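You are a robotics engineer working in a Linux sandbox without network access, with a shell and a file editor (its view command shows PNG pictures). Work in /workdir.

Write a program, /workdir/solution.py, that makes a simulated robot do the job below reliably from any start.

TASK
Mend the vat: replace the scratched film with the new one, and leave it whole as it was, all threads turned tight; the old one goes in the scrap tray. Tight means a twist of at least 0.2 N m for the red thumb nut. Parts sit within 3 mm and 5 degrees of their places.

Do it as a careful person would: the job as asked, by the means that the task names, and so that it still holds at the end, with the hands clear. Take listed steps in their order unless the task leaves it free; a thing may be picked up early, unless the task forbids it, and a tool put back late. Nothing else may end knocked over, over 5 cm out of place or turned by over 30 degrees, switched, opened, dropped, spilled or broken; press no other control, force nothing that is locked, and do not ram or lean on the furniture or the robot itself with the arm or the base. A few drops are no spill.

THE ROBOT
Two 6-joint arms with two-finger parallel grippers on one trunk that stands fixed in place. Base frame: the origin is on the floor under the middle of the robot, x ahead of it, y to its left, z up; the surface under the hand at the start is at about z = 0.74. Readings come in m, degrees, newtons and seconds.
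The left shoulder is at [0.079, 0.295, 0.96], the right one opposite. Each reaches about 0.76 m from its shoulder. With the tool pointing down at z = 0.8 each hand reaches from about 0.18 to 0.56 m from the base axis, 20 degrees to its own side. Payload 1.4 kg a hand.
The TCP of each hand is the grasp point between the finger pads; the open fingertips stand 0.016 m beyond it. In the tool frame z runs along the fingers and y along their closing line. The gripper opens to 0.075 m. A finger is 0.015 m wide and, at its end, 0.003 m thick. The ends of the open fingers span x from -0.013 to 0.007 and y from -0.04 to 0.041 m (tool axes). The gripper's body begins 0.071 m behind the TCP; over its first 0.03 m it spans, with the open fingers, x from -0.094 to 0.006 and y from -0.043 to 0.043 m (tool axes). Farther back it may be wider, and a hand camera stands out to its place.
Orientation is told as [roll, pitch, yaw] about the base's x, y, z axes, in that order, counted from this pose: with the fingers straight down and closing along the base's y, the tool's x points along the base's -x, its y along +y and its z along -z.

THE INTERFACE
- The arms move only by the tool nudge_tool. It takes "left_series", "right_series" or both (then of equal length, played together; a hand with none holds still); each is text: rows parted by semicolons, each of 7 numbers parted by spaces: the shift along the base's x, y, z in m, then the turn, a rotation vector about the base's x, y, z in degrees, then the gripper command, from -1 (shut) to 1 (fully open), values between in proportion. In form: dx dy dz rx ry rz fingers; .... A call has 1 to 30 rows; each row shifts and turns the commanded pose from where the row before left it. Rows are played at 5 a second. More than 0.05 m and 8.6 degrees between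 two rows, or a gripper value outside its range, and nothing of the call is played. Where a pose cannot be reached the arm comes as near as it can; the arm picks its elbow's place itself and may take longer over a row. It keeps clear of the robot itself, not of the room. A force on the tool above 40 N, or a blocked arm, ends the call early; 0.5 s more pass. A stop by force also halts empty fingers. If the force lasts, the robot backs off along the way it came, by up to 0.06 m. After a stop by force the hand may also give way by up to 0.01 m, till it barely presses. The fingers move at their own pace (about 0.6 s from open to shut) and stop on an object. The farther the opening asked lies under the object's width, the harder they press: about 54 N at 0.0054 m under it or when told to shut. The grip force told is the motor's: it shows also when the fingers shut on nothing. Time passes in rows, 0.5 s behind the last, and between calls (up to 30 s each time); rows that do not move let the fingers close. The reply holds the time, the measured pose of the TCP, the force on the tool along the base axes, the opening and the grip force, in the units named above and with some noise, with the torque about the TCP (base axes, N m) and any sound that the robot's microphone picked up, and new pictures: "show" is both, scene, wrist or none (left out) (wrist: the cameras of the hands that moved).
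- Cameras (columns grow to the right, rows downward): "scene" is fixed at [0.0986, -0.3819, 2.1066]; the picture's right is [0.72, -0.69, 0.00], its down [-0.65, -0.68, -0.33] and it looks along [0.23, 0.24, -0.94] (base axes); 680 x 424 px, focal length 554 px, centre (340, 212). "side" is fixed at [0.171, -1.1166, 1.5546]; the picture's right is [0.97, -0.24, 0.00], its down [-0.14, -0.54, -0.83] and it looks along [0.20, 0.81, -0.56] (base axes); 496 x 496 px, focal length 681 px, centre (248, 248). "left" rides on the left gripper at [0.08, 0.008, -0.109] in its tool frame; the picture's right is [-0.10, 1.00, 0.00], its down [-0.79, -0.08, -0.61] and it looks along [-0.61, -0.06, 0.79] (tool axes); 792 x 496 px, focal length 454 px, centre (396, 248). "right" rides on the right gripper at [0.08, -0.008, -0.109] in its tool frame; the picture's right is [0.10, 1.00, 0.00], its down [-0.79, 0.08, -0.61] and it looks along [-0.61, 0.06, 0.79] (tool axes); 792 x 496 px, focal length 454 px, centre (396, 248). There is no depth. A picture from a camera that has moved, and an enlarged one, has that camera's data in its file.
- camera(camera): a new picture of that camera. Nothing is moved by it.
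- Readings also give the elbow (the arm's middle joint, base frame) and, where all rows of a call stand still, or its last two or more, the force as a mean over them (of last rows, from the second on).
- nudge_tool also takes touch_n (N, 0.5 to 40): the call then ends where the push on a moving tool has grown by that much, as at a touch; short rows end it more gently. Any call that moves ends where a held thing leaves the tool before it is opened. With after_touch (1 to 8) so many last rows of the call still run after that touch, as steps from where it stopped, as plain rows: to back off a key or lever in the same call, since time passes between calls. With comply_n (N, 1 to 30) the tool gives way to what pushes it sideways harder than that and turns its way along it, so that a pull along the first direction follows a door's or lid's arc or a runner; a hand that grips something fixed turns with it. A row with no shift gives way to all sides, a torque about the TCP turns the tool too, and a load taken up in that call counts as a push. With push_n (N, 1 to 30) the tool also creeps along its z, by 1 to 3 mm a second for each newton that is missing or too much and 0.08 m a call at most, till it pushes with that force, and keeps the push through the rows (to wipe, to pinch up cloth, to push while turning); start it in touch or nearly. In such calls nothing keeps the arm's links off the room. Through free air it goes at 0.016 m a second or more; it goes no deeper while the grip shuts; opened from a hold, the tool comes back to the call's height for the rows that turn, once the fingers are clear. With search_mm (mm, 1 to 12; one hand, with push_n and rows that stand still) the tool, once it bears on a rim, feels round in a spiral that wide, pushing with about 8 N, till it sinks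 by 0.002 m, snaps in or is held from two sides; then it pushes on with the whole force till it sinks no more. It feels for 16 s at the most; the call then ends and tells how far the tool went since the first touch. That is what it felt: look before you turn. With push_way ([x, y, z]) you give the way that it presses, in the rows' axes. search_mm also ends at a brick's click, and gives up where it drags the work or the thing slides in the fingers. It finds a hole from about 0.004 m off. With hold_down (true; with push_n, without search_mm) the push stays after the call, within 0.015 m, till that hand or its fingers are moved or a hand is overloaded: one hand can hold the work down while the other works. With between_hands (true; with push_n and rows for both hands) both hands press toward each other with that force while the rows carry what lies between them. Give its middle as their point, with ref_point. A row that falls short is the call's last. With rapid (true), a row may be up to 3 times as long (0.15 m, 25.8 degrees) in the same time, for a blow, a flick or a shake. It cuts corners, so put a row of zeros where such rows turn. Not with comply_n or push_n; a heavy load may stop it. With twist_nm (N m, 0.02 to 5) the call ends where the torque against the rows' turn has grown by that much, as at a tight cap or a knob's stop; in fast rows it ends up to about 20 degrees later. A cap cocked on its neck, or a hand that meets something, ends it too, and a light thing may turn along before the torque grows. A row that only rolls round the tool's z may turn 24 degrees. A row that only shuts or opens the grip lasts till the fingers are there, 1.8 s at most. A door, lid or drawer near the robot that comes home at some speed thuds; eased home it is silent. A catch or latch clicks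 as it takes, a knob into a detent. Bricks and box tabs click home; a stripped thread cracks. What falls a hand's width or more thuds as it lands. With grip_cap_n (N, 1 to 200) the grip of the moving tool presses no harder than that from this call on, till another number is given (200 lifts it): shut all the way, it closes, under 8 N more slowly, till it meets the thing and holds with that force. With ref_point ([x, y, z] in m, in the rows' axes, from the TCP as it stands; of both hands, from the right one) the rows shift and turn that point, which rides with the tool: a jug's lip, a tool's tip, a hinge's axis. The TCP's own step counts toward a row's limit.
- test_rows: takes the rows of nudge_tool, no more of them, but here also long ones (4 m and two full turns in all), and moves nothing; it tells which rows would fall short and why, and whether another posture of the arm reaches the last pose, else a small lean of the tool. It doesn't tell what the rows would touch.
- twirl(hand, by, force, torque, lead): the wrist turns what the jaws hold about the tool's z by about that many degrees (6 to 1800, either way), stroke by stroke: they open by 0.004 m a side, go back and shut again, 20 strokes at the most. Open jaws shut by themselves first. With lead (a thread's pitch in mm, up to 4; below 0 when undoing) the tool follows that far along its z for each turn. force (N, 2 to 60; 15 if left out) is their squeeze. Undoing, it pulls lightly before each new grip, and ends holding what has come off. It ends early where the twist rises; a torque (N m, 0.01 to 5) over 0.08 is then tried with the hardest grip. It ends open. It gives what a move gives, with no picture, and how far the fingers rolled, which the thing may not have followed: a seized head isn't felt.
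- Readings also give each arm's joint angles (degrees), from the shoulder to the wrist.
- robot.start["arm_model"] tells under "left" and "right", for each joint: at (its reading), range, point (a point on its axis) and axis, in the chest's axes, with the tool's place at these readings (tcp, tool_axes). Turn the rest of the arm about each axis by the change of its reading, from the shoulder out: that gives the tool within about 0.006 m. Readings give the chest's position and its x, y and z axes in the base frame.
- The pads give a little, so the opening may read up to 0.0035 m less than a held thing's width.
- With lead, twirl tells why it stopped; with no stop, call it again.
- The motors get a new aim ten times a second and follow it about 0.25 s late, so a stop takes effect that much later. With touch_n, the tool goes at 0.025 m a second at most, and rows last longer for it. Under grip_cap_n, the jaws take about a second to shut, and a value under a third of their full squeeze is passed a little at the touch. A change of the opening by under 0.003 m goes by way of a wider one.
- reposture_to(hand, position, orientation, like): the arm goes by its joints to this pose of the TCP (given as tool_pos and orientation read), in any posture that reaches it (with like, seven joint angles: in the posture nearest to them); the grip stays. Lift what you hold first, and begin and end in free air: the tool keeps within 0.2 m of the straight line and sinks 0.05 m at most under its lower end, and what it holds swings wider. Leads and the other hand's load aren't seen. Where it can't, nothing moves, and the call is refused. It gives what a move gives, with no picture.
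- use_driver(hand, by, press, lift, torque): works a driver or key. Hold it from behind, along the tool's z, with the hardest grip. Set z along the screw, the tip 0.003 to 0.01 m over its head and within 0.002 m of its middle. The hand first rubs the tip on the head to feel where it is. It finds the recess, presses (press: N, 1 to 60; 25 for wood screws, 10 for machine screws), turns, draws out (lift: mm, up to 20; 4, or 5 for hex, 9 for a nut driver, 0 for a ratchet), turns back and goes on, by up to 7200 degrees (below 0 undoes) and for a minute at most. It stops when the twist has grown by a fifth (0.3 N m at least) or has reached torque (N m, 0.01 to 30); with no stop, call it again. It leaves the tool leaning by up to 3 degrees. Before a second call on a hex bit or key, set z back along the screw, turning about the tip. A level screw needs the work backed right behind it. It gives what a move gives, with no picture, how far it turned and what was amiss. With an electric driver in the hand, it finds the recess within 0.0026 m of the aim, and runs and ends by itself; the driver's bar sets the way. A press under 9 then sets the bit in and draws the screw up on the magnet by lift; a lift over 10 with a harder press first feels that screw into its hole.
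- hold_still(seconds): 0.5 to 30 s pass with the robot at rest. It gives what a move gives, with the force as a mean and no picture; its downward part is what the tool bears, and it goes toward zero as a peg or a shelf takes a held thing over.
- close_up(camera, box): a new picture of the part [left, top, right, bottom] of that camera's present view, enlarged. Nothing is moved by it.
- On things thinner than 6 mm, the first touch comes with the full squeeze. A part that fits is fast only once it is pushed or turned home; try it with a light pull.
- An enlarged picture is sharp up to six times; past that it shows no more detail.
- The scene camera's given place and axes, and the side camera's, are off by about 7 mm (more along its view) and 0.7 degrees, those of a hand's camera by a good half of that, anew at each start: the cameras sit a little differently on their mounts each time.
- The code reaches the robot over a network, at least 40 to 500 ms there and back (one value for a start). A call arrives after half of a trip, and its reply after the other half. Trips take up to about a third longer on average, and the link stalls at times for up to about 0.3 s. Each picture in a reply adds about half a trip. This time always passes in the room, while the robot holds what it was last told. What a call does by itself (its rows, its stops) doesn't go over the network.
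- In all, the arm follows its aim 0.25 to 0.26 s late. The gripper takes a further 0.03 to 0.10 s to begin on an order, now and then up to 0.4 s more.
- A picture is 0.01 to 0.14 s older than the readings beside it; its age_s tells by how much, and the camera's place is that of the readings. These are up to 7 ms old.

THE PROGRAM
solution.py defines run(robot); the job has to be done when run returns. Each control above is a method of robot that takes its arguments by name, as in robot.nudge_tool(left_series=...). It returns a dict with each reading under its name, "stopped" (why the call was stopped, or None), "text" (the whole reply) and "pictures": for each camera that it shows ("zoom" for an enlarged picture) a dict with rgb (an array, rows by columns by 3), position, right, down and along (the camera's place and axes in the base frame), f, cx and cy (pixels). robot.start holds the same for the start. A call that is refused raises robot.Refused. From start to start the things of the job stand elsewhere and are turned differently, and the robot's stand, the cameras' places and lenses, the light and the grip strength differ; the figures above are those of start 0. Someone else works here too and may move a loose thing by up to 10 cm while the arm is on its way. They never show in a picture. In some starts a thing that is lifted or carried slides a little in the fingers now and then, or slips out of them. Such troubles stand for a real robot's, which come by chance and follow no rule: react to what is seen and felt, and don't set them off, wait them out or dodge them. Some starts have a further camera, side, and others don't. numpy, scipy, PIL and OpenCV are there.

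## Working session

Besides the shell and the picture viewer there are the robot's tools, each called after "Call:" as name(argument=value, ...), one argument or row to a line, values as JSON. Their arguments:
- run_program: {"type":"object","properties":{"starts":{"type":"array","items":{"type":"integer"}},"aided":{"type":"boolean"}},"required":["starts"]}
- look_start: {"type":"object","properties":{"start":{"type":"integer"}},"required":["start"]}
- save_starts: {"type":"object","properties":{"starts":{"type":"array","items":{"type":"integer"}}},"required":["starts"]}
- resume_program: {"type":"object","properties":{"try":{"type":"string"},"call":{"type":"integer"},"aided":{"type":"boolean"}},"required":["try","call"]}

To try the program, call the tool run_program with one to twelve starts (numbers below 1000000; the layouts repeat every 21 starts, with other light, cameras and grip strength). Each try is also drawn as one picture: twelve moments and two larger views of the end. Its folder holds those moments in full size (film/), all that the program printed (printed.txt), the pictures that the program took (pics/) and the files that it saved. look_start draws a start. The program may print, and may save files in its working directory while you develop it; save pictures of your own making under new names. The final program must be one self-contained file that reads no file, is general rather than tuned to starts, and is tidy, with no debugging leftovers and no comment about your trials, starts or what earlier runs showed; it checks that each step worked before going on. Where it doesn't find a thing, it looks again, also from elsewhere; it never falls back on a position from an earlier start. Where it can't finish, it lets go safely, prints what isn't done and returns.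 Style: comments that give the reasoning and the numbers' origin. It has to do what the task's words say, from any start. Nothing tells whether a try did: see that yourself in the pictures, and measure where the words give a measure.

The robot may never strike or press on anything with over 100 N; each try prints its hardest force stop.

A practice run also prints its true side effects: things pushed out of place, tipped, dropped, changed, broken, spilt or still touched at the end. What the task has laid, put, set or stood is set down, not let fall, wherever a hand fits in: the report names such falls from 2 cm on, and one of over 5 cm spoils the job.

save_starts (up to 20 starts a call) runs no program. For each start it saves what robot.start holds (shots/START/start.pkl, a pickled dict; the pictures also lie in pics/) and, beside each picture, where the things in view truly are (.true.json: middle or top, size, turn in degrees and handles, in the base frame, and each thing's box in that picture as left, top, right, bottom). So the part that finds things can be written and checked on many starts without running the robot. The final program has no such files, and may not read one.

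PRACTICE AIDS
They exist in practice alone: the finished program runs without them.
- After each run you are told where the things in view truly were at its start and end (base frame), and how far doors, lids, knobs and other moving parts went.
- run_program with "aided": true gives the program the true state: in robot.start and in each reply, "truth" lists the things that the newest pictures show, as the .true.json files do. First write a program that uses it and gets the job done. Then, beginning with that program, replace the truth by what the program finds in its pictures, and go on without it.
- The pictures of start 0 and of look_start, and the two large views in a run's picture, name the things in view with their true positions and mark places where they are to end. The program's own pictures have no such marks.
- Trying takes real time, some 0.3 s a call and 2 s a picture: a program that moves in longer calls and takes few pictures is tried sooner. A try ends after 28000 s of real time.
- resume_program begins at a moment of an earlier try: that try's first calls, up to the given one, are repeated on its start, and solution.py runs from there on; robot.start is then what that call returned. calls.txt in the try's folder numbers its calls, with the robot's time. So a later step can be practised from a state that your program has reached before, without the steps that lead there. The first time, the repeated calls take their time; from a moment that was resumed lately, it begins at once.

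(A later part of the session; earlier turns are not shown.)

```bash
cd /workdir; awk '/STEP 13/,/STEP 15/' runs/027_start98/out.txt | grep -E "TROUB|inspect|^see.*nut|^load|took|PROBE|rough" | cut -c1-150 | head -40
```

```text
see 480 left nut 0.74 191 [-0.11 2.19 -0.02 0. -0. 0. ]
484 889.7 l took left nut miss [-0.6 -0.7 -0.4 -0.2 -0. -0.1] F [0.1, -0.5, -0.2] tz 0.02 o 0.0255
PROBE dropped (0, 30)
TROUBLE start the left nut dev drop
rough 500 left nut [(np.float64(0.83), np.int64(197), array([406., 307., 738.]), 1)]
inspect 510 left nut 0.81 193.0 [404.71 307.15 739.54] -4 1
see 522 left nut 0.72 189 [-0.24 2.17 -0.05 0. -0. -0.02]
527 948.1 l took left nut miss [-0.1 -0.5 0.7 -0.1 -0. 0.1] F [-0.1, 0.9, 0.4] tz 0.01 o 0.0259
load 532 left nut 0.68 0.69 121 [-0.37 -0.01 0.02 -0.05 0. -0. ]
see 555 right nut 0.79 191 [-1.33 -0.97 -0.01 -0. -0. 0. ]
560 1008.8 r took right nut miss [-0.5 0.1 -1. -0. 0.1 -0.1] F [-0.3, -0.7, 0.1] tz 0.03 o 0.0255
PROBE dropped (0, 30)
TROUBLE start the right nut dev drop
rough 576 right nut [(np.float64(0.81), np.int64(195), array([275., 49., 753.]), 179)]
inspect 586 right nut 0.81 192.5 [273.49 47.79 754.96] 47 179
see 597 right nut 0.78 199 [-1.36 -0.48 -0.31 -0.03 -0.04 -0. ]
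603 1078.6 r took right nut miss [ 0.6 -0.1 0.1 -0. -0.1 -0.1] F [-0.5, -0.1, 0.3] tz 0.01 o 0.0255
TROUBLE start the right nut the right nut is not where it should be
rough 620 right nut [(np.float64(0.79), np.int64(200), array([253., -12., 754.]), 91)]
inspect 630 right nut 0.8 205.5 [252.92 -12.77 753.33] 162 91
see 641 right nut 0.74 190 [-2.4 -0.84 0.59 -0.05 -0.02 -0.06]
647 1153.0 r took right nut miss [-0.2 0.1 0.2 0. 0. 0.3] F [-0.7, 0.4, 0.1] tz 0.03 o 0.0252
TROUBLE start the right nut the right nut is not where it should be
rough 664 right nut [(np.float64(0.81), np.int64(196), array([258., -15., 740.]), 1)]
inspect 674 right nut 0.77 191.0 [257.61 -13.87 740.94] -62 1
see 685 right nut 0.76 191 [-1.55 -1.31 -0.02 -0. -0. 0. ]
690 1219.8 r took right nut miss [-0.1 -0.8 -0.5 -0.1 0.2 -0. ] F [0.5, 0.8, 0.4] tz 0.0 o 0.0252
load 695 right nut 0.64 0.66 115 [-0.23 0.03 0.34 -0.01 -0.07 -0. ]
```

```bash
cd /workdir && ls && wc -l src/*
```

```text
__pycache__
dev.py
ed.py
final.py
mk.sh
mk_all.sh
mock.py
montage.py
pics
runs
shots
solution.py
src
start0
tmp
   119 src/a_geom.py
   225 src/b_shapes.py
   222 src/c_vision.py
   320 src/d_arm.py
    12 src/devexp.py
    54 src/devlog.py
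    16 src/devrun.py
   292 src/e_bench.py
    45 src/exp_base.py
   227 src/f_eyes.py
   594 src/g_job.py
    11 src/header.txt
    42 src/kin0.py
   109 src/vis0.py
  2288 total
```

```bash
cd /workdir && cat src/header.txt src/a_*.py src/b_*.py
```

```text
"""Mends a resin vat by swapping its film.

The vat is a stack on two studs: base, film, sealing ring, wall and two thumb nuts. It is
brought in reach of both hands and taken apart; the old film goes in the scrap tray; the
stack is built again on the new film, screwed tight, and put back where it stood. One hand
holds the vat whenever the other turns a nut.

Things are found by fitting the edges of their known shapes to pictures. Each step checks its
outcome, and after a mishap the program looks round and begins that step again.
"""

import contextlib
import functools
import itertools

import cv2
import numpy as np
from scipy.spatial.transform import Rotation

# ----------------------------------------------------------------------------
# Poses are 4 x 4 matrices; lengths are metres, named angles degrees.
# ----------------------------------------------------------------------------

MM = 0.001
DEG = np.pi / 180
norm = np.linalg.norm


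def pose(axes=None, at=(0, 0, 0)):
    matrix = np.eye(4)
    if axes is not None:
        matrix[:3, :3] = axes
    matrix[:3, 3] = at
    return matrix


def shift(x=0.0, y=0.0, z=0.0):
    return pose(at=(x, y, z))


def turn(x=0.0, y=0.0, z=0.0):
    return stepped(np.array([0, 0, 0, x, y, z]) * DEG)


def stepped(step):
    """The pose made by a shift and a rotation vector (six numbers)."""
    return pose(cv2.Rodrigues(np.asarray(step[3:], float))[0], step[:3])


def rotation_vector(axes):
    return cv2.Rodrigues(np.ascontiguousarray(axes[:3, :3]))[0].ravel()


def as_step(matrix):
    return np.r_[matrix[:3, 3], rotation_vector(matrix)]


def inverse(matrix):
    return pose(matrix[:3, :3].T, -matrix[:3, :3].T @ matrix[:3, 3])


def difference(goal, start):
    """Shift and rotation vector from one pose to another, in base axes."""
    return np.r_[goal[:3, 3] - start[:3, 3], rotation_vector(goal[:3, :3] @ start[:3, :3].T)]


def advanced(start, step):
    """The counterpart of difference()."""
    return pose(stepped(step)[:3, :3] @ start[:3, :3], start[:3, 3] + step[:3])


def apply(matrix, points):
    return np.asarray(points, float) @ matrix[:3, :3].T + matrix[:3, 3]


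def from_axes(x_axis, y_axis, z_axis, at):
    return pose(Rotation.from_matrix(np.c_[x_axis, y_axis, z_axis]).as_matrix(), at)


def yaw_of(matrix):
    return np.arctan2(matrix[1, 0], matrix[0, 0]) / DEG


def tilt_of(matrix):
    return np.arccos(np.clip(matrix[2, 2], -1, 1)) / DEG


def lying(x, y, yaw=0.0, z=None):
    """A level pose, on the table unless a height is given."""
    return shift(x, y, TABLE if z is None else z) @ turn(z=yaw)


def levelled(matrix, z=None):
    return lying(matrix[0, 3], matrix[1, 3], yaw_of(matrix), z)


def slid(matrix, goal):
    """A pose moved level to where another one is, keeping its own height and tilt."""
    return advanced(matrix, difference(goal, matrix) * (1, 1, 0, 0, 0, 1))


def raised(matrix, z):
    """A pose moved straight up to a height, unless it is higher already."""
    return shift(z=max(0.0, z - matrix[2, 3])) @ matrix


def apart(first, second):
    """The level distance between two poses."""
    return norm(first[:2, 3] - second[:2, 3])


def line(start, goal, stride, swing=7.0):
    """Poses from one to another, at most a stride and a swing (degrees) apart."""
    step = difference(goal, start)
    count = int(np.ceil(max(norm(step[:3]) / stride, norm(step[3:]) / (swing * DEG), 1e-6)))
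    return [advanced(start, step * (number + 1) / count) for number in range(count)]


def lines(start, goals, stride, swing=7.0):
    return [place for ends in zip([start, *goals], goals) for place in line(*ends, stride, swing)]


def wrapped(angle, period=360.0):
    return (angle + period / 2) % period - period / 2


def ramp(value, low, high):
    return np.clip((value - low) / (high - low), 0, 1)


# ----------------------------------------------------------------------------
# Shapes. Sizes are measured in enlarged pictures. A part's origin is the middle
# of its underside, its x runs through both holes.
# ----------------------------------------------------------------------------

TABLE = 0.74
HALF_LENGTH, HALF_WIDTH, BAR = 84.8 * MM, 59.8 * MM, 11.6 * MM
TAB_END, TAB_HALF = 117.8 * MM, 13.7 * MM
STUD_X, STUD_RADIUS, STUD_TOP, HOLE_RADIUS = 102 * MM, 3 * MM, 67 * MM, 4 * MM
PLATE, WALL, WALL_TAB, WALL_BAR, BEVEL = 10 * MM, 28 * MM, 8 * MM, 9.7 * MM, 2 * MM
NUT_RADIUS, NUT_HEIGHT, NUT_COLLAR = 13.25 * MM, 15 * MM, 4 * MM
TRAY_HALF, TRAY_HEIGHT, TRAY_FLOOR, TRAY_CORNER = (140 * MM, 85 * MM), 25 * MM, 4 * MM, 10 * MM
TIP = 15 * MM   # the fingertips stand this far beyond the TCP
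PITCH = 1 * MM  # the studs are M6
THREAD = 6.0    # turns from where a nut catches to where it is tight

# How a surface looks. The sides of steel mirror the table, so they count as PLAIN
# like the wood; nothing is concluded from edges that border on UNSURE.
PLAIN, DARK, BLUE, RED, STEEL, UNSURE = range(6)


def rectangle(half_x, half_y):
    return np.array([(half_x, half_y), (-half_x, half_y), (-half_x, -half_y), (half_x, -half_y)])


def circle(radius, x=0.0, corners=20):
    angle = np.arange(corners) * 2 * np.pi / corners
    return np.c_[x + radius * np.cos(angle), radius * np.sin(angle)]


def at_height(outline, *heights):
    return np.vstack([np.c_[outline, np.full(len(outline), z)] for z in heights])


def box_corners(low, high):
    return np.array(list(itertools.product(*zip(low, high))))


class Shape:
    """What is needed to draw a thing and to find its edges in a picture."""

    def __init__(self, height, width=0.0):
        self.height = height
        self.width = width             # where the fingers take it
        self.solids = []               # (corners of a convex piece, look), in drawing order
        self.faces = []                # (corners, look, 1 or -1): these show from above or from below only
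        self.boxes = []                # (low, high): where the thing hides its own edges
        self.rounds = []               # (x, radius, bottom, top) of upright cylinders
        self.edges = np.zeros((0, 6))  # points along the edges, with their directions

    def add_line(self, corners, closed=False, spacing=2.5 * MM):
        corners = np.asarray(corners, float)
        ends = np.roll(corners, -1, 0) if closed else corners[1:]
        for start, end in zip(corners, ends):
            self.edges = np.vstack([self.edges, edge_points(start, end, spacing)])

    def add_cylinder(self, x, radius, bottom, top, look, corners=20):
        self.solids.append((at_height(circle(radius, x), bottom, top), look))
        self.rounds.append((x, radius, bottom, top))
        self.add_line(at_height(circle(radius, x, corners), top), closed=True)

    @property
    def half(self):
        return self.edges[:, :2].max(0)

    def seen_pieces(self, eye):
        return self.solids + [(corners, look) for corners, look, up in self.faces if up * (eye[2] - corners[0, 2]) > 0]

    def seen_edges(self, eye):
        """The edge points that the thing itself leaves in sight of an eye."""
        points = [self.edges]
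        for x, radius, bottom, top in self.rounds:
            bearing = np.arctan2(eye[1], eye[0] - x)
            spread = np.arccos(min(1.0, radius / np.hypot(eye[0] - x, eye[1])))
            for angle in (bearing - spread, bearing + spread):
                side = [(x + radius * np.cos(angle), radius * np.sin(angle))]
                points.append(edge_points(*at_height(side, bottom, top), 1.5 * MM))
        points = np.vstack(points)
        if not self.boxes:
            return points
        low, high = np.array(self.boxes).transpose(1, 0, 2)
        ray = (eye - points[:, :3] + 1e-9)[:, None]
        first = (low + 0.2 * MM - points[:, None, :3]) / ray
        second = (high - 0.2 * MM - points[:, None, :3]) / ray
        enters, leaves = np.minimum(first, second).max(2), np.maximum(first, second).min(2)
        return points[~(leaves > np.maximum(enters, 0)).any(1)]


def edge_points(start, end, spacing):
    length = norm(end - start)
    count = max(1, int(length / spacing))
    share = (np.arange(count)[:, None] + 0.5) / count
    return np.c_[start + share * (end - start), np.tile((end - start) / length, (count, 1))]


def frame_shape(height, tab, bar, side, top, bevel=0.0, sheet=False):
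    """A rectangular frame with a holed tab at either end."""
    shape = Shape(height, bar)
    a, b = HALF_LENGTH, HALF_WIDTH
    quarter = np.array([(TAB_END, TAB_HALF), (a, TAB_HALF), (a, b)])
    half = np.vstack([quarter, quarter[::-1] * (-1, 1)])
    shape.add_line(at_height(np.vstack([half, -half]), height), closed=True)
    shape.add_line(at_height(rectangle(a, b), 0), closed=True)
    for widened, z in sorted({(0.0, 0.0), (0.0, height - bevel), (bevel, height)}):
        shape.add_line(at_height(rectangle(a - bar + widened, b - bar + widened), z), closed=True)
    if sheet:
        shape.solids.append((at_height(rectangle(a, b), 0), PLAIN))
    tops = []
    for sign in (1, -1):
        mirror = np.array([sign, sign, 1])
        ear = np.array([(a, TAB_HALF), (TAB_END, TAB_HALF), (TAB_END, -TAB_HALF), (a, -TAB_HALF)])
        shape.add_line(at_height(ear * sign, height - tab))
        for corner, bottom in (((a, b), 0), ((a, -b), 0), (ear[1], height - tab), (ear[2], height - tab)):
            shape.add_line(at_height([corner], bottom, height) * mirror)
        for low, high, inset in (((-a, b - bar, 0), (a, b, height), (0, bevel, 0)),
                                 ((a - bar, -b, 0), (a, b, height), (bevel, 0, 0)),
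                                 ((a - MM, -TAB_HALF, height - tab), (TAB_END, TAB_HALF, height), (0, 0, 0))):
            narrow = box_corners(np.add(low, inset), high) * mirror
            wide = box_corners(low, np.subtract(high, (0, 0, sum(inset)))) * mirror
            shape.solids.append((np.vstack([narrow, wide]), side))
            shape.boxes += [(corners.min(0), corners.max(0)) for corners in (narrow, wide)]
            tops.append((narrow[1::2], top))
        hole = at_height(circle(HOLE_RADIUS, sign * STUD_X), height)
        tops.append((hole, side))
        shape.add_line(hole, closed=True)
    shape.solids += tops
    return shape


def nut_shape():
    """A head on a narrow collar. The dark bore tells which way up it is."""
    shape = Shape(NUT_HEIGHT, 2 * NUT_RADIUS)
    for radius, bottom, top in ((NUT_RADIUS / 2, 0, NUT_COLLAR), (NUT_RADIUS, NUT_COLLAR, NUT_HEIGHT)):
        corners = int(radius / (0.11 * MM))
        shape.add_cylinder(0, radius, bottom, top, RED, corners)
        shape.add_line(at_height(circle(radius, 0, corners), bottom), closed=True)
        shape.boxes.append(((-0.7 * radius, -0.7 * radius, bottom), (0.7 * radius, 0.7 * radius, top)))
    for z, up in ((0, -1), (NUT_HEIGHT, 1)):
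        bore = at_height(circle(STUD_RADIUS, 0, 40), z)
        shape.faces.append((bore, DARK, up))
        shape.add_line(bore, closed=True)
    return shape


@functools.cache
def studs_shape(covered):
    """What stands out of the two studs above a stack of this height."""
    shape = Shape(STUD_TOP)
    for sign in (1, -1):
        shape.add_cylinder(sign * STUD_X, STUD_RADIUS, covered, STUD_TOP, UNSURE)
    return shape


def tray_shape():
    shape = Shape(TRAY_HEIGHT)
    arcs = circle(TRAY_CORNER, 0, 16)[np.add.outer([0, 4, 8, 12], range(5)) % 16]
    outline = (rectangle(*np.subtract(TRAY_HALF, TRAY_CORNER))[:, None] + arcs).reshape(-1, 2)
    shape.solids.append((at_height(outline, 0, TRAY_HEIGHT), RED))
    for z in (0, TRAY_HEIGHT):
        shape.add_line(at_height(outline, z), closed=True)
    half = np.subtract(TRAY_HALF, 3 * MM)
    shape.boxes.append(((*-half, 0), (*half, TRAY_HEIGHT)))
    return shape


# A finger's cross sections in the tool frame, from the tip back, in mm:
# z, x of the edge that faces the camera, x of the sloping edge, inner face, outer face.
FINGER = np.array([(15, 6.3, -4.5, 0, 2.6), (1, 6.5, -17.1, 0, 5.1), (-12.1, 6.6, -29, 0.8, 7.5),
                   (-49.9, 6.6, -63.3, 3.2, 23.4), (-59, 6.6, -70, 3.2, 23.7)]) * MM


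def hand_shape(opening):
    """The fingers and the gripper's body, in the tool frame."""
    shape = Shape(0)
    for sign in (1, -1):
        cuts = np.array([[(x, sign * (opening / 2 + y), z) for x in (front, back) for y in (inner, outer)]
                         for z, front, back, inner, outer in FINGER])
        shape.solids += [(np.vstack(pair), DARK) for pair in zip(cuts, cuts[1:])]
        shape.add_line(cuts[:-1, 1], spacing=MM)
        shape.add_line(cuts[:-1, 2], spacing=MM)
        shape.add_line(cuts[0, [1, 0, 2]], spacing=0.4 * MM)
    reach = opening / 2 + 0.026
    shape.solids.append((box_corners((-0.094, -reach, -0.1), (0.008, reach, -0.058)), UNSURE))
    shape.solids.append((box_corners((-0.094, -0.046, -0.1), (0.008, 0.046, -0.068)), UNSURE))
    return shape


def hand_touches(points, opening):
    """Whether any of these points (tool frame) lies in the fingers or near the rest of the hand."""
    x, y, z = points[:, 0], abs(points[:, 1]), points[:, 2]
    front, back, inner, outer = (np.interp(-z, -FINGER[:, 0], FINGER[:, column]) for column in (1, 2, 3, 4))
    gap = 2 * MM
    fingers = ((-0.06 < z) & (z < TIP) & (back - gap < x) & (x < front + gap)
               & (inner - gap < y - opening / 2) & (y - opening / 2 < outer + gap))
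    body = (-0.13 < z) & (z < -0.053) & (-0.1 < x) & (x < 0.012) & (y < 0.05)
    camera = (-0.15 < z) & (z < -0.088) & (0 < x) & (x < 0.108) & (y < 0.038)
    wrist = (-0.22 < z) & (z < -0.13) & (-0.11 < x) & (x < 0.02) & (y < 0.065)
    return bool((fingers | body | camera | wrist).any())


SHAPES = {
    "base": frame_shape(PLATE, PLATE, BAR, DARK, DARK),
    "old film": frame_shape(PLATE, PLATE, BAR, PLAIN, STEEL, sheet=True),  # worn milky
    "new film": frame_shape(PLATE, PLATE, BAR, PLAIN, STEEL),
    "ring": frame_shape(PLATE, PLATE, BAR, BLUE, BLUE),
    "wall": frame_shape(WALL, WALL_TAB, WALL_BAR, DARK, DARK, BEVEL),
    "left nut": nut_shape(),
    "right nut": nut_shape(),
    "tray": tray_shape(),
}
NUTS = ("left nut", "right nut")
WEIGHTS = {"base": 2.1, "old film": 1.3, "new film": 1.3, "ring": 0.9, "wall": 2.15, **dict.fromkeys(NUTS, 0.1)}  # N

# Where each part sits on the base, whose x points to the robot's right.
SEATS = {
    "base": shift(),
    "old film": shift(z=PLATE),
    "new film": shift(z=PLATE),
    "ring": shift(z=2 * PLATE),
    "wall": shift(z=3 * PLATE),
    "left nut": shift(-STUD_X, 0, 3 * PLATE + WALL),
    "right nut": shift(STUD_X, 0, 3 * PLATE + WALL),
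}
```

```bash
cd /workdir && cat src/e_*.py
```

```text
# ----------------------------------------------------------------------------
# The bench: where the things are, where there is room, and how a thing can be moved.
# ----------------------------------------------------------------------------

CELL = 4 * MM
GRID = np.stack(np.meshgrid(np.arange(0.05, 0.95, CELL), np.arange(-0.65, 0.65, CELL), TABLE), -1)[:, :, 0]
CLEARANCE = 14 * MM  # a carried thing passes this far over the others; the arm sags by a few mm
PLAY = 14 * MM       # open fingers are this much wider than what they take
ROBOT_EDGE = (0.2, 0.42)  # x and |y| of the plate that bears the arms, plus 20 mm; it hangs low over the table
LEANS = (-32, 38)         # beyond these the gripper's body or its camera meets the table

# A nut is taken by its head alone, so that the fingers clear the tab as they turn.
# The lean gives some 45 mm more reach.
NUT_LEAN = 12
NUT_GRIP = tool_at((0, 0, NUT_COLLAR), 0, NUT_LEAN)


def tab_grip(arm):
    """How an arm holds the vat still: by the wall's tab, leaning well away from the other hand."""
    return turn(z=90 - 90 * arm.outward) @ tool_at((-107 * MM, 0, WALL - 9.5 * MM), 0, 35)


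def bar_grips(name, firm):
    """The ways to pinch a frame's bar, each with its drawback. The firm ones are at the middle of a long
    bar, nearest to the frame's weight; a short bar is taken beside the stud, leaning away from it."""
    shape = SHAPES[name]
    depth = 15 * MM if name == "wall" else 6.5 * MM
    for side, flip in itertools.product((1, -1), (1, -1)):
        long_bar = 0, (0, side * (HALF_WIDTH - shape.width / 2)), 90 - 90 * flip, (0, 15, 30)
        short_bar = 3, (side * (HALF_LENGTH - shape.width / 2), -flip * 30 * MM), 90 * flip, (25, 37)
        for drawback, spot, yaw, leans in [long_bar] if firm else [long_bar, short_bar]:
            for lean in leans:
                z = shape.height - depth + 4 * MM * np.sin(lean * DEG)
                yield drawback + lean / 20, tool_at((*spot, z), yaw, lean)


def lowest(name, place):
    return apply(place, SHAPES[name].edges[:, :3])[:, 2].min()


def righting_lean(load):
    """The lean of the hand at which a held nut is most nearly upright."""
    return min(range(*LEANS), key=lambda lean: tilt_of(tool_at((0, 0, 0), 0, lean) @ load))


def nut_grips(arm, place, leans):
    """The ways to pinch a loose nut across its head, the best first. The leans are for an upright nut;
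    one that has toppled is taken at one end of the hand's range, to be set down at the other."""
    head = apply(place, (0, 0, (NUT_COLLAR + NUT_HEIGHT) / 2))
    if tilt_of(place) < 20:
        return [inverse(place) @ tool_at((*head[:2], place[2, 3] + NUT_COLLAR), arm.bearing(place) + swing, lean)
                for lean in leans for swing in sorted(range(-105, 106, 15), key=abs)]
    head[2] = max(head[2], lowest(NUTS[0], place) + 8 * MM)
    along = np.arctan2(place[1, 2], place[0, 2]) / DEG
    yaws = (along, along + 180) if tilt_of(place) < 160 else arm.bearing(place) + np.array([0, 45, -45, 90, -90])
    grips = [inverse(place) @ tool_at(head, yaw, lean) @ shift(z=2 * MM) for lean in (*LEANS[::-1], 25, -20) for yaw in yaws]
    return [grip for grip in grips
            if tilt_of(tool_at((0, 0, 0), 0, righting_lean(inverse(grip))) @ inverse(grip)) < max(20, tilt_of(place) - 50)]


def backed_off(tool, distance):
    """A tool pose moved up as steeply as its open fingers allow."""
    up = np.array([0, 0, 1]) - tool[2, 1] * tool[:3, 1]
    return shift(*(distance * up / norm(up))) @ tool


def turns_of(name, most, step=10):
    """The turns worth trying for a thing: a nut is the same all round."""
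    return [0] if name in NUTS else list(range(-most, most + 1, step))


def cells(points):
    return (np.asarray(points)[..., :2] - GRID[0, 0, :2]) / CELL


def footprint(name):
    """Points that cover a thing's outline and inside, in its own frame."""
    x, y = np.meshgrid(*(np.linspace(-half, half, int(half / (7 * MM)) * 2 + 1) for half in SHAPES[name].half))
    solid = (abs(x) < HALF_LENGTH + 5 * MM) | (abs(y) < TAB_HALF + 3 * MM)
    return np.c_[x[solid], y[solid], np.zeros(solid.sum())]


def drawn_out(name, place):
    """A thing's pose moved ahead till it is clear of the robot's plate."""
    points = apply(place, footprint(name))
    return shift(ROBOT_EDGE[0] - points[abs(points[:, 1]) < ROBOT_EDGE[1], 0].min(initial=ROBOT_EDGE[0])) @ place


class Bench:
    """What is known of the things on the table."""

    def __init__(self, arms):
        self.arms = arms
        self.places = {}
        self.stack = ["base", "old film", "ring", "wall", *NUTS]  # what is on the studs
        self.undone = dict.fromkeys(NUTS, 0.0)                    # turns short of tight
        self.table = self.clutter = None                          # masks on the GRID
        self.obstacles = None                                     # points all through the clutter
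        self.reserved = None                                      # a pose kept free for the wall

    def company(self, name):
        """The things that move as one with this."""
        return self.stack if name in self.stack else [name]

    def sitting(self, name):
        """A part's pose on the base, with a nut as high as it is undone."""
        return SEATS[name] @ shift(z=np.clip(self.undone.get(name, 0), 0, THREAD) * PITCH)

    def note(self, name, place):
        if name in self.stack:
            self.places.update({part: place @ inverse(self.sitting(name)) @ self.sitting(part) for part in self.stack})
        else:
            self.places[name] = place

    @contextlib.contextmanager
    def supposing(self, name, place):
        before, self.places = self.places, dict(self.places)
        self.note(name, place)
        try:
            yield
        finally:
            self.places = before

    @contextlib.contextmanager
    def apart_from_stack(self, *names):
        before, self.stack = self.stack, [part for part in self.stack if part not in names]
        try:
            yield
        finally:
            self.stack = before

    def seat(self, name):
        return self.places["base"] @ SEATS[name]

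    def take_off(self, name):
        self.stack = [part for part in self.stack if part != name]

    def put_on(self, name):
        self.stack = [*self.stack, name]
        self.note("base", self.places["base"])

    @property
    def stack_height(self):
        return sum(SHAPES[part].height for part in self.stack if part not in NUTS)

    @property
    def vat_handle(self):
        """The part by which the vat can be lifted as it now is, or None."""
        if self.stack == ["base"]:
            return "base"
        return None if any(self.undone.values()) else "wall"

    def is_next_on_stack(self, name):
        """Whether a part that counts as loose lies on its seat, as it may after a fall."""
        return (name in SEATS and name not in self.stack and abs(SEATS[name][2, 3] - self.stack_height) < MM
                and norm((self.places[name] - self.seat(name))[:3, 3]) < 6 * MM and tilt_of(self.places[name]) < 2)

    def things(self, without=()):
        """Names, shapes and poses from the bottom up, with the bare ends of the studs."""
        found = [(0 if name == "tray" else place[2, 3], name, SHAPES[name], place)
                 for name, place in self.places.items() if name not in without]
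        if "base" in self.places and "base" not in without:
            base, covered = self.places["base"], self.stack_height
            found.append((base[2, 3] + covered - 8 * MM, "studs", studs_shape(covered), base))
        return [thing[1:] for thing in sorted(found, key=lambda thing: thing[0])]

    def scene(self, name, place):
        """All things and both hands as a scene with one thing at a pose, and its company as the group."""
        with self.supposing(name, place):
            things = self.things()
        hands = [(hand_shape(arm.opening), arm.place) for arm in self.arms]
        names = [thing[0] for thing in things]
        return [thing[1:] for thing in things] + hands, [names.index(part) for part in self.company(name)]

    def points(self, without=()):
        return np.vstack([apply(place, shape.edges[:, :3]) for _, shape, place in self.things(without)])

    def cover(self, mask, shape, places, value):
        outline = np.vstack([cells(apply(place, shape.edges[:, :3])) for place in places])
        cv2.fillConvexPoly(mask, cv2.convexHull(np.round(outline).astype(np.int32)), value)

    def chart(self, pictures):
        """Map the table top and the clutter on it from scene pictures with the arms at different places."""
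        wood, known, marked, red, pale = (np.zeros(GRID.shape[:2], np.uint8) for _ in range(5))
        for picture in pictures:
            pixels = picture.pixels(GRID)
            looks = sample(picture.looks, pixels)
            wood |= (sample(picture.wood.astype(np.uint8), pixels) > 0) & picture.covers(pixels)
            known |= sample(picture.draw([thing[1:] for thing in self.things()]), pixels) > 0
            marked |= looks[..., :3].max(2) > 0.6
            red |= looks[..., 2] > 0.9
            pale |= looks[..., 3] > 0.15
        for _, shape, place in self.things():
            self.cover(known, shape, [place], 1)
        _, patches, sizes, _ = cv2.connectedComponentsWithStats(
            cv2.morphologyEx(cv2.dilate(red, np.ones((5, 5))) | wood | known, cv2.MORPH_OPEN, np.ones((11, 11))))
        largest = cv2.findNonZero((patches == 1 + sizes[1:, cv2.CC_STAT_AREA].argmax()).astype(np.uint8))
        self.table = cv2.fillConvexPoly(np.zeros_like(wood), cv2.convexHull(largest), 1)
        strange = cv2.erode(self.table & ~known, np.ones((7, 7))) & ~wood & (GRID[..., 0] > ROBOT_EDGE[0])
        self.table[(abs(GRID[..., :2]) < ROBOT_EDGE).all(2)] = 0
        count, patches = cv2.connectedComponents(cv2.morphologyEx(strange, cv2.MORPH_OPEN, np.ones((4, 4))))
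        # A patch with nothing dark or coloured in it is only glare. The largest pale one is the leaflet on its stand.
        real = [patches == number for number in range(1, count) if marked[patches == number].mean() > 0.02]
        paper = max([0.008 / CELL ** 2] + [pale[patch].sum() for patch in real])
        heights = np.zeros(patches.shape)
        for patch in real:
            heights[patch] = 0.27 if pale[patch].sum() == paper else 0.08
            log('patch', round(patch.sum() * CELL ** 2, 3), heights[patch].max())
        self.clutter = (heights > 0).astype(np.uint8)
        feet, tops = GRID[::3, ::3][heights[::3, ::3] > 0], heights[::3, ::3][heights[::3, ::3] > 0]
        self.obstacles = np.vstack([feet + np.outer(tops, (0, 0, share)) for share in np.linspace(0.2, 1, 5)])

    def room(self, name, places):
        """How far a thing at each of these poses would be from all others and from the table's edge."""
        free = self.table & ~self.clutter
        for other, shape, place in self.things(self.company(name)):
            self.cover(free, shape, [place, drawn_out(other, place)] if other == "new film" else [place], 0)
        if name in NUTS and self.reserved is not None:
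            self.cover(free, SHAPES["wall"], [self.reserved], 0)
        distance = cv2.distanceTransform(free, cv2.DIST_L2, 5) * CELL
        own = footprint(name)
        return np.array([sample(distance, cells(apply(place, own))).min() for place in places])

    def lies_apart(self, name, room):
        """Whether a thing lies flat on the table with this much room round it."""
        place = self.places[name]
        return (name not in self.stack and tilt_of(place) < 1 and place[2, 3] < TABLE + 2 * MM
                and self.room(name, [place])[0] > room)

    def free_spots(self, name, yaws, drawback):
        """Poses on the bare table for a thing, the best first; elbow room counts in their favour."""
        spots = [lying(x, y, yaw) for x in np.arange(0.24, 0.66, 0.015) for y in np.arange(-0.48, 0.52, 0.015)
                 for yaw in yaws]
        ranked = [(drawback(spot) + 4 * max(0, 0.045 - room), spot)
                  for spot, room in zip(spots, self.room(name, spots)) if room > 0.014]
        return [spot for _, spot in sorted(ranked, key=lambda item: item[0])]

    def way(self, name, start, target):
        """The poses by which a thing rises from a start, and those by which it then gets over
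        a target. It is carried no higher than needed, so that it would not fall far."""
        points = self.points(self.company(name))
        out = drawn_out(name, start)
        places, height = [drawn_out(name, place) for place in (out, *line(out, target, 0.03, 15))], 0.0
        for place in places:
            under = (abs(apply(inverse(levelled(place)), points)[:, :2]) < SHAPES[name].half + 0.025).all(1)
            below = place[2, 3] - lowest(name, place) + (SEATS[name][2, 3] if name in self.stack else 0)
            height = max(height, points[under, 2].max(initial=TABLE) + below + CLEARANCE)
        height += 4 * DEG * SHAPES[name].half[0]  # it may droop in the fingers
        up, *across = (shift(z=height - place[2, 3]) @ place for place in places)
        return [shift(z=8 * MM) @ start, shift(z=8 * MM) @ out, raised(up, start[2, 3] + 8 * MM)], across

    def crosses_clutter(self, name, places):
        return any(sample(self.clutter, cells(apply(place, footprint(name)))).any() for place in places)

    def allows(self, arm, path, opening, points):
        """Whether an arm reaches these tool poses, clear of the things, the clutter and the table."""
        outline = np.array([(x, y, z) for x, z in ((-0.094, -0.06), (0.1, -0.092)) for y in (-0.04, 0.04)])
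        points = np.vstack([points, self.obstacles])
        for place in path:
            if apply(place, outline)[:, 2].min() < TABLE + 8 * MM or hand_touches(apply(inverse(place), points), opening):
                return False
        return arm.gets_through(*path)

    def plan(self, name, targets, firm, arms=None):
        """The best arm, grip and target for taking a frame to one of these poses, or None."""
        start, options = self.places[name], []
        for number, target in enumerate(targets):
            for arm, (drawback, grip) in itertools.product(arms or self.arms, bar_grips(name, firm)):
                ends = [start @ grip, target @ grip]
                stretch = max(arm.distance(end @ WRIST) for end in ends)
                roll = max(abs(wrapped(yaw_of(end @ DOWN) - arm.bearing(end @ WRIST))) for end in ends)
                if stretch < 0.59 and roll < 125:
                    options.append((drawback + 3 * stretch + roll / 200 + number / 10, arm, grip, number))
        points, ways = self.points(self.company(name)), {}
        for _, arm, grip, number in sorted(options, key=lambda option: option[0]):
            target = targets[number]
            if number not in ways:
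                rise, across = self.way(name, start, target)
                barred = self.crosses_clutter(name, across[1:])
                ways[number] = [] if barred else [start, rise[-1], *across[::-3][::-1], target]
            path = [place @ grip for place in ways[number]]
            if (path and self.allows(arm, path, SHAPES[name].width + PLAY, points)
                    and arm.can_follow(arm.route(shift(-6 * MM) @ path[0], 40) + path)):
                return arm, grip, target
        return None

    def tray_spots(self):
        """Poses for the old film in the tray, where it has 19 mm to spare all round: in the middle, or nearer."""
        tray = levelled(self.places["tray"], TABLE + TRAY_FLOOR)
        return [shift(-nearer) @ tray @ turn(z=yaw) for nearer in (0, 8 * MM) for yaw in (0, 180)]
```

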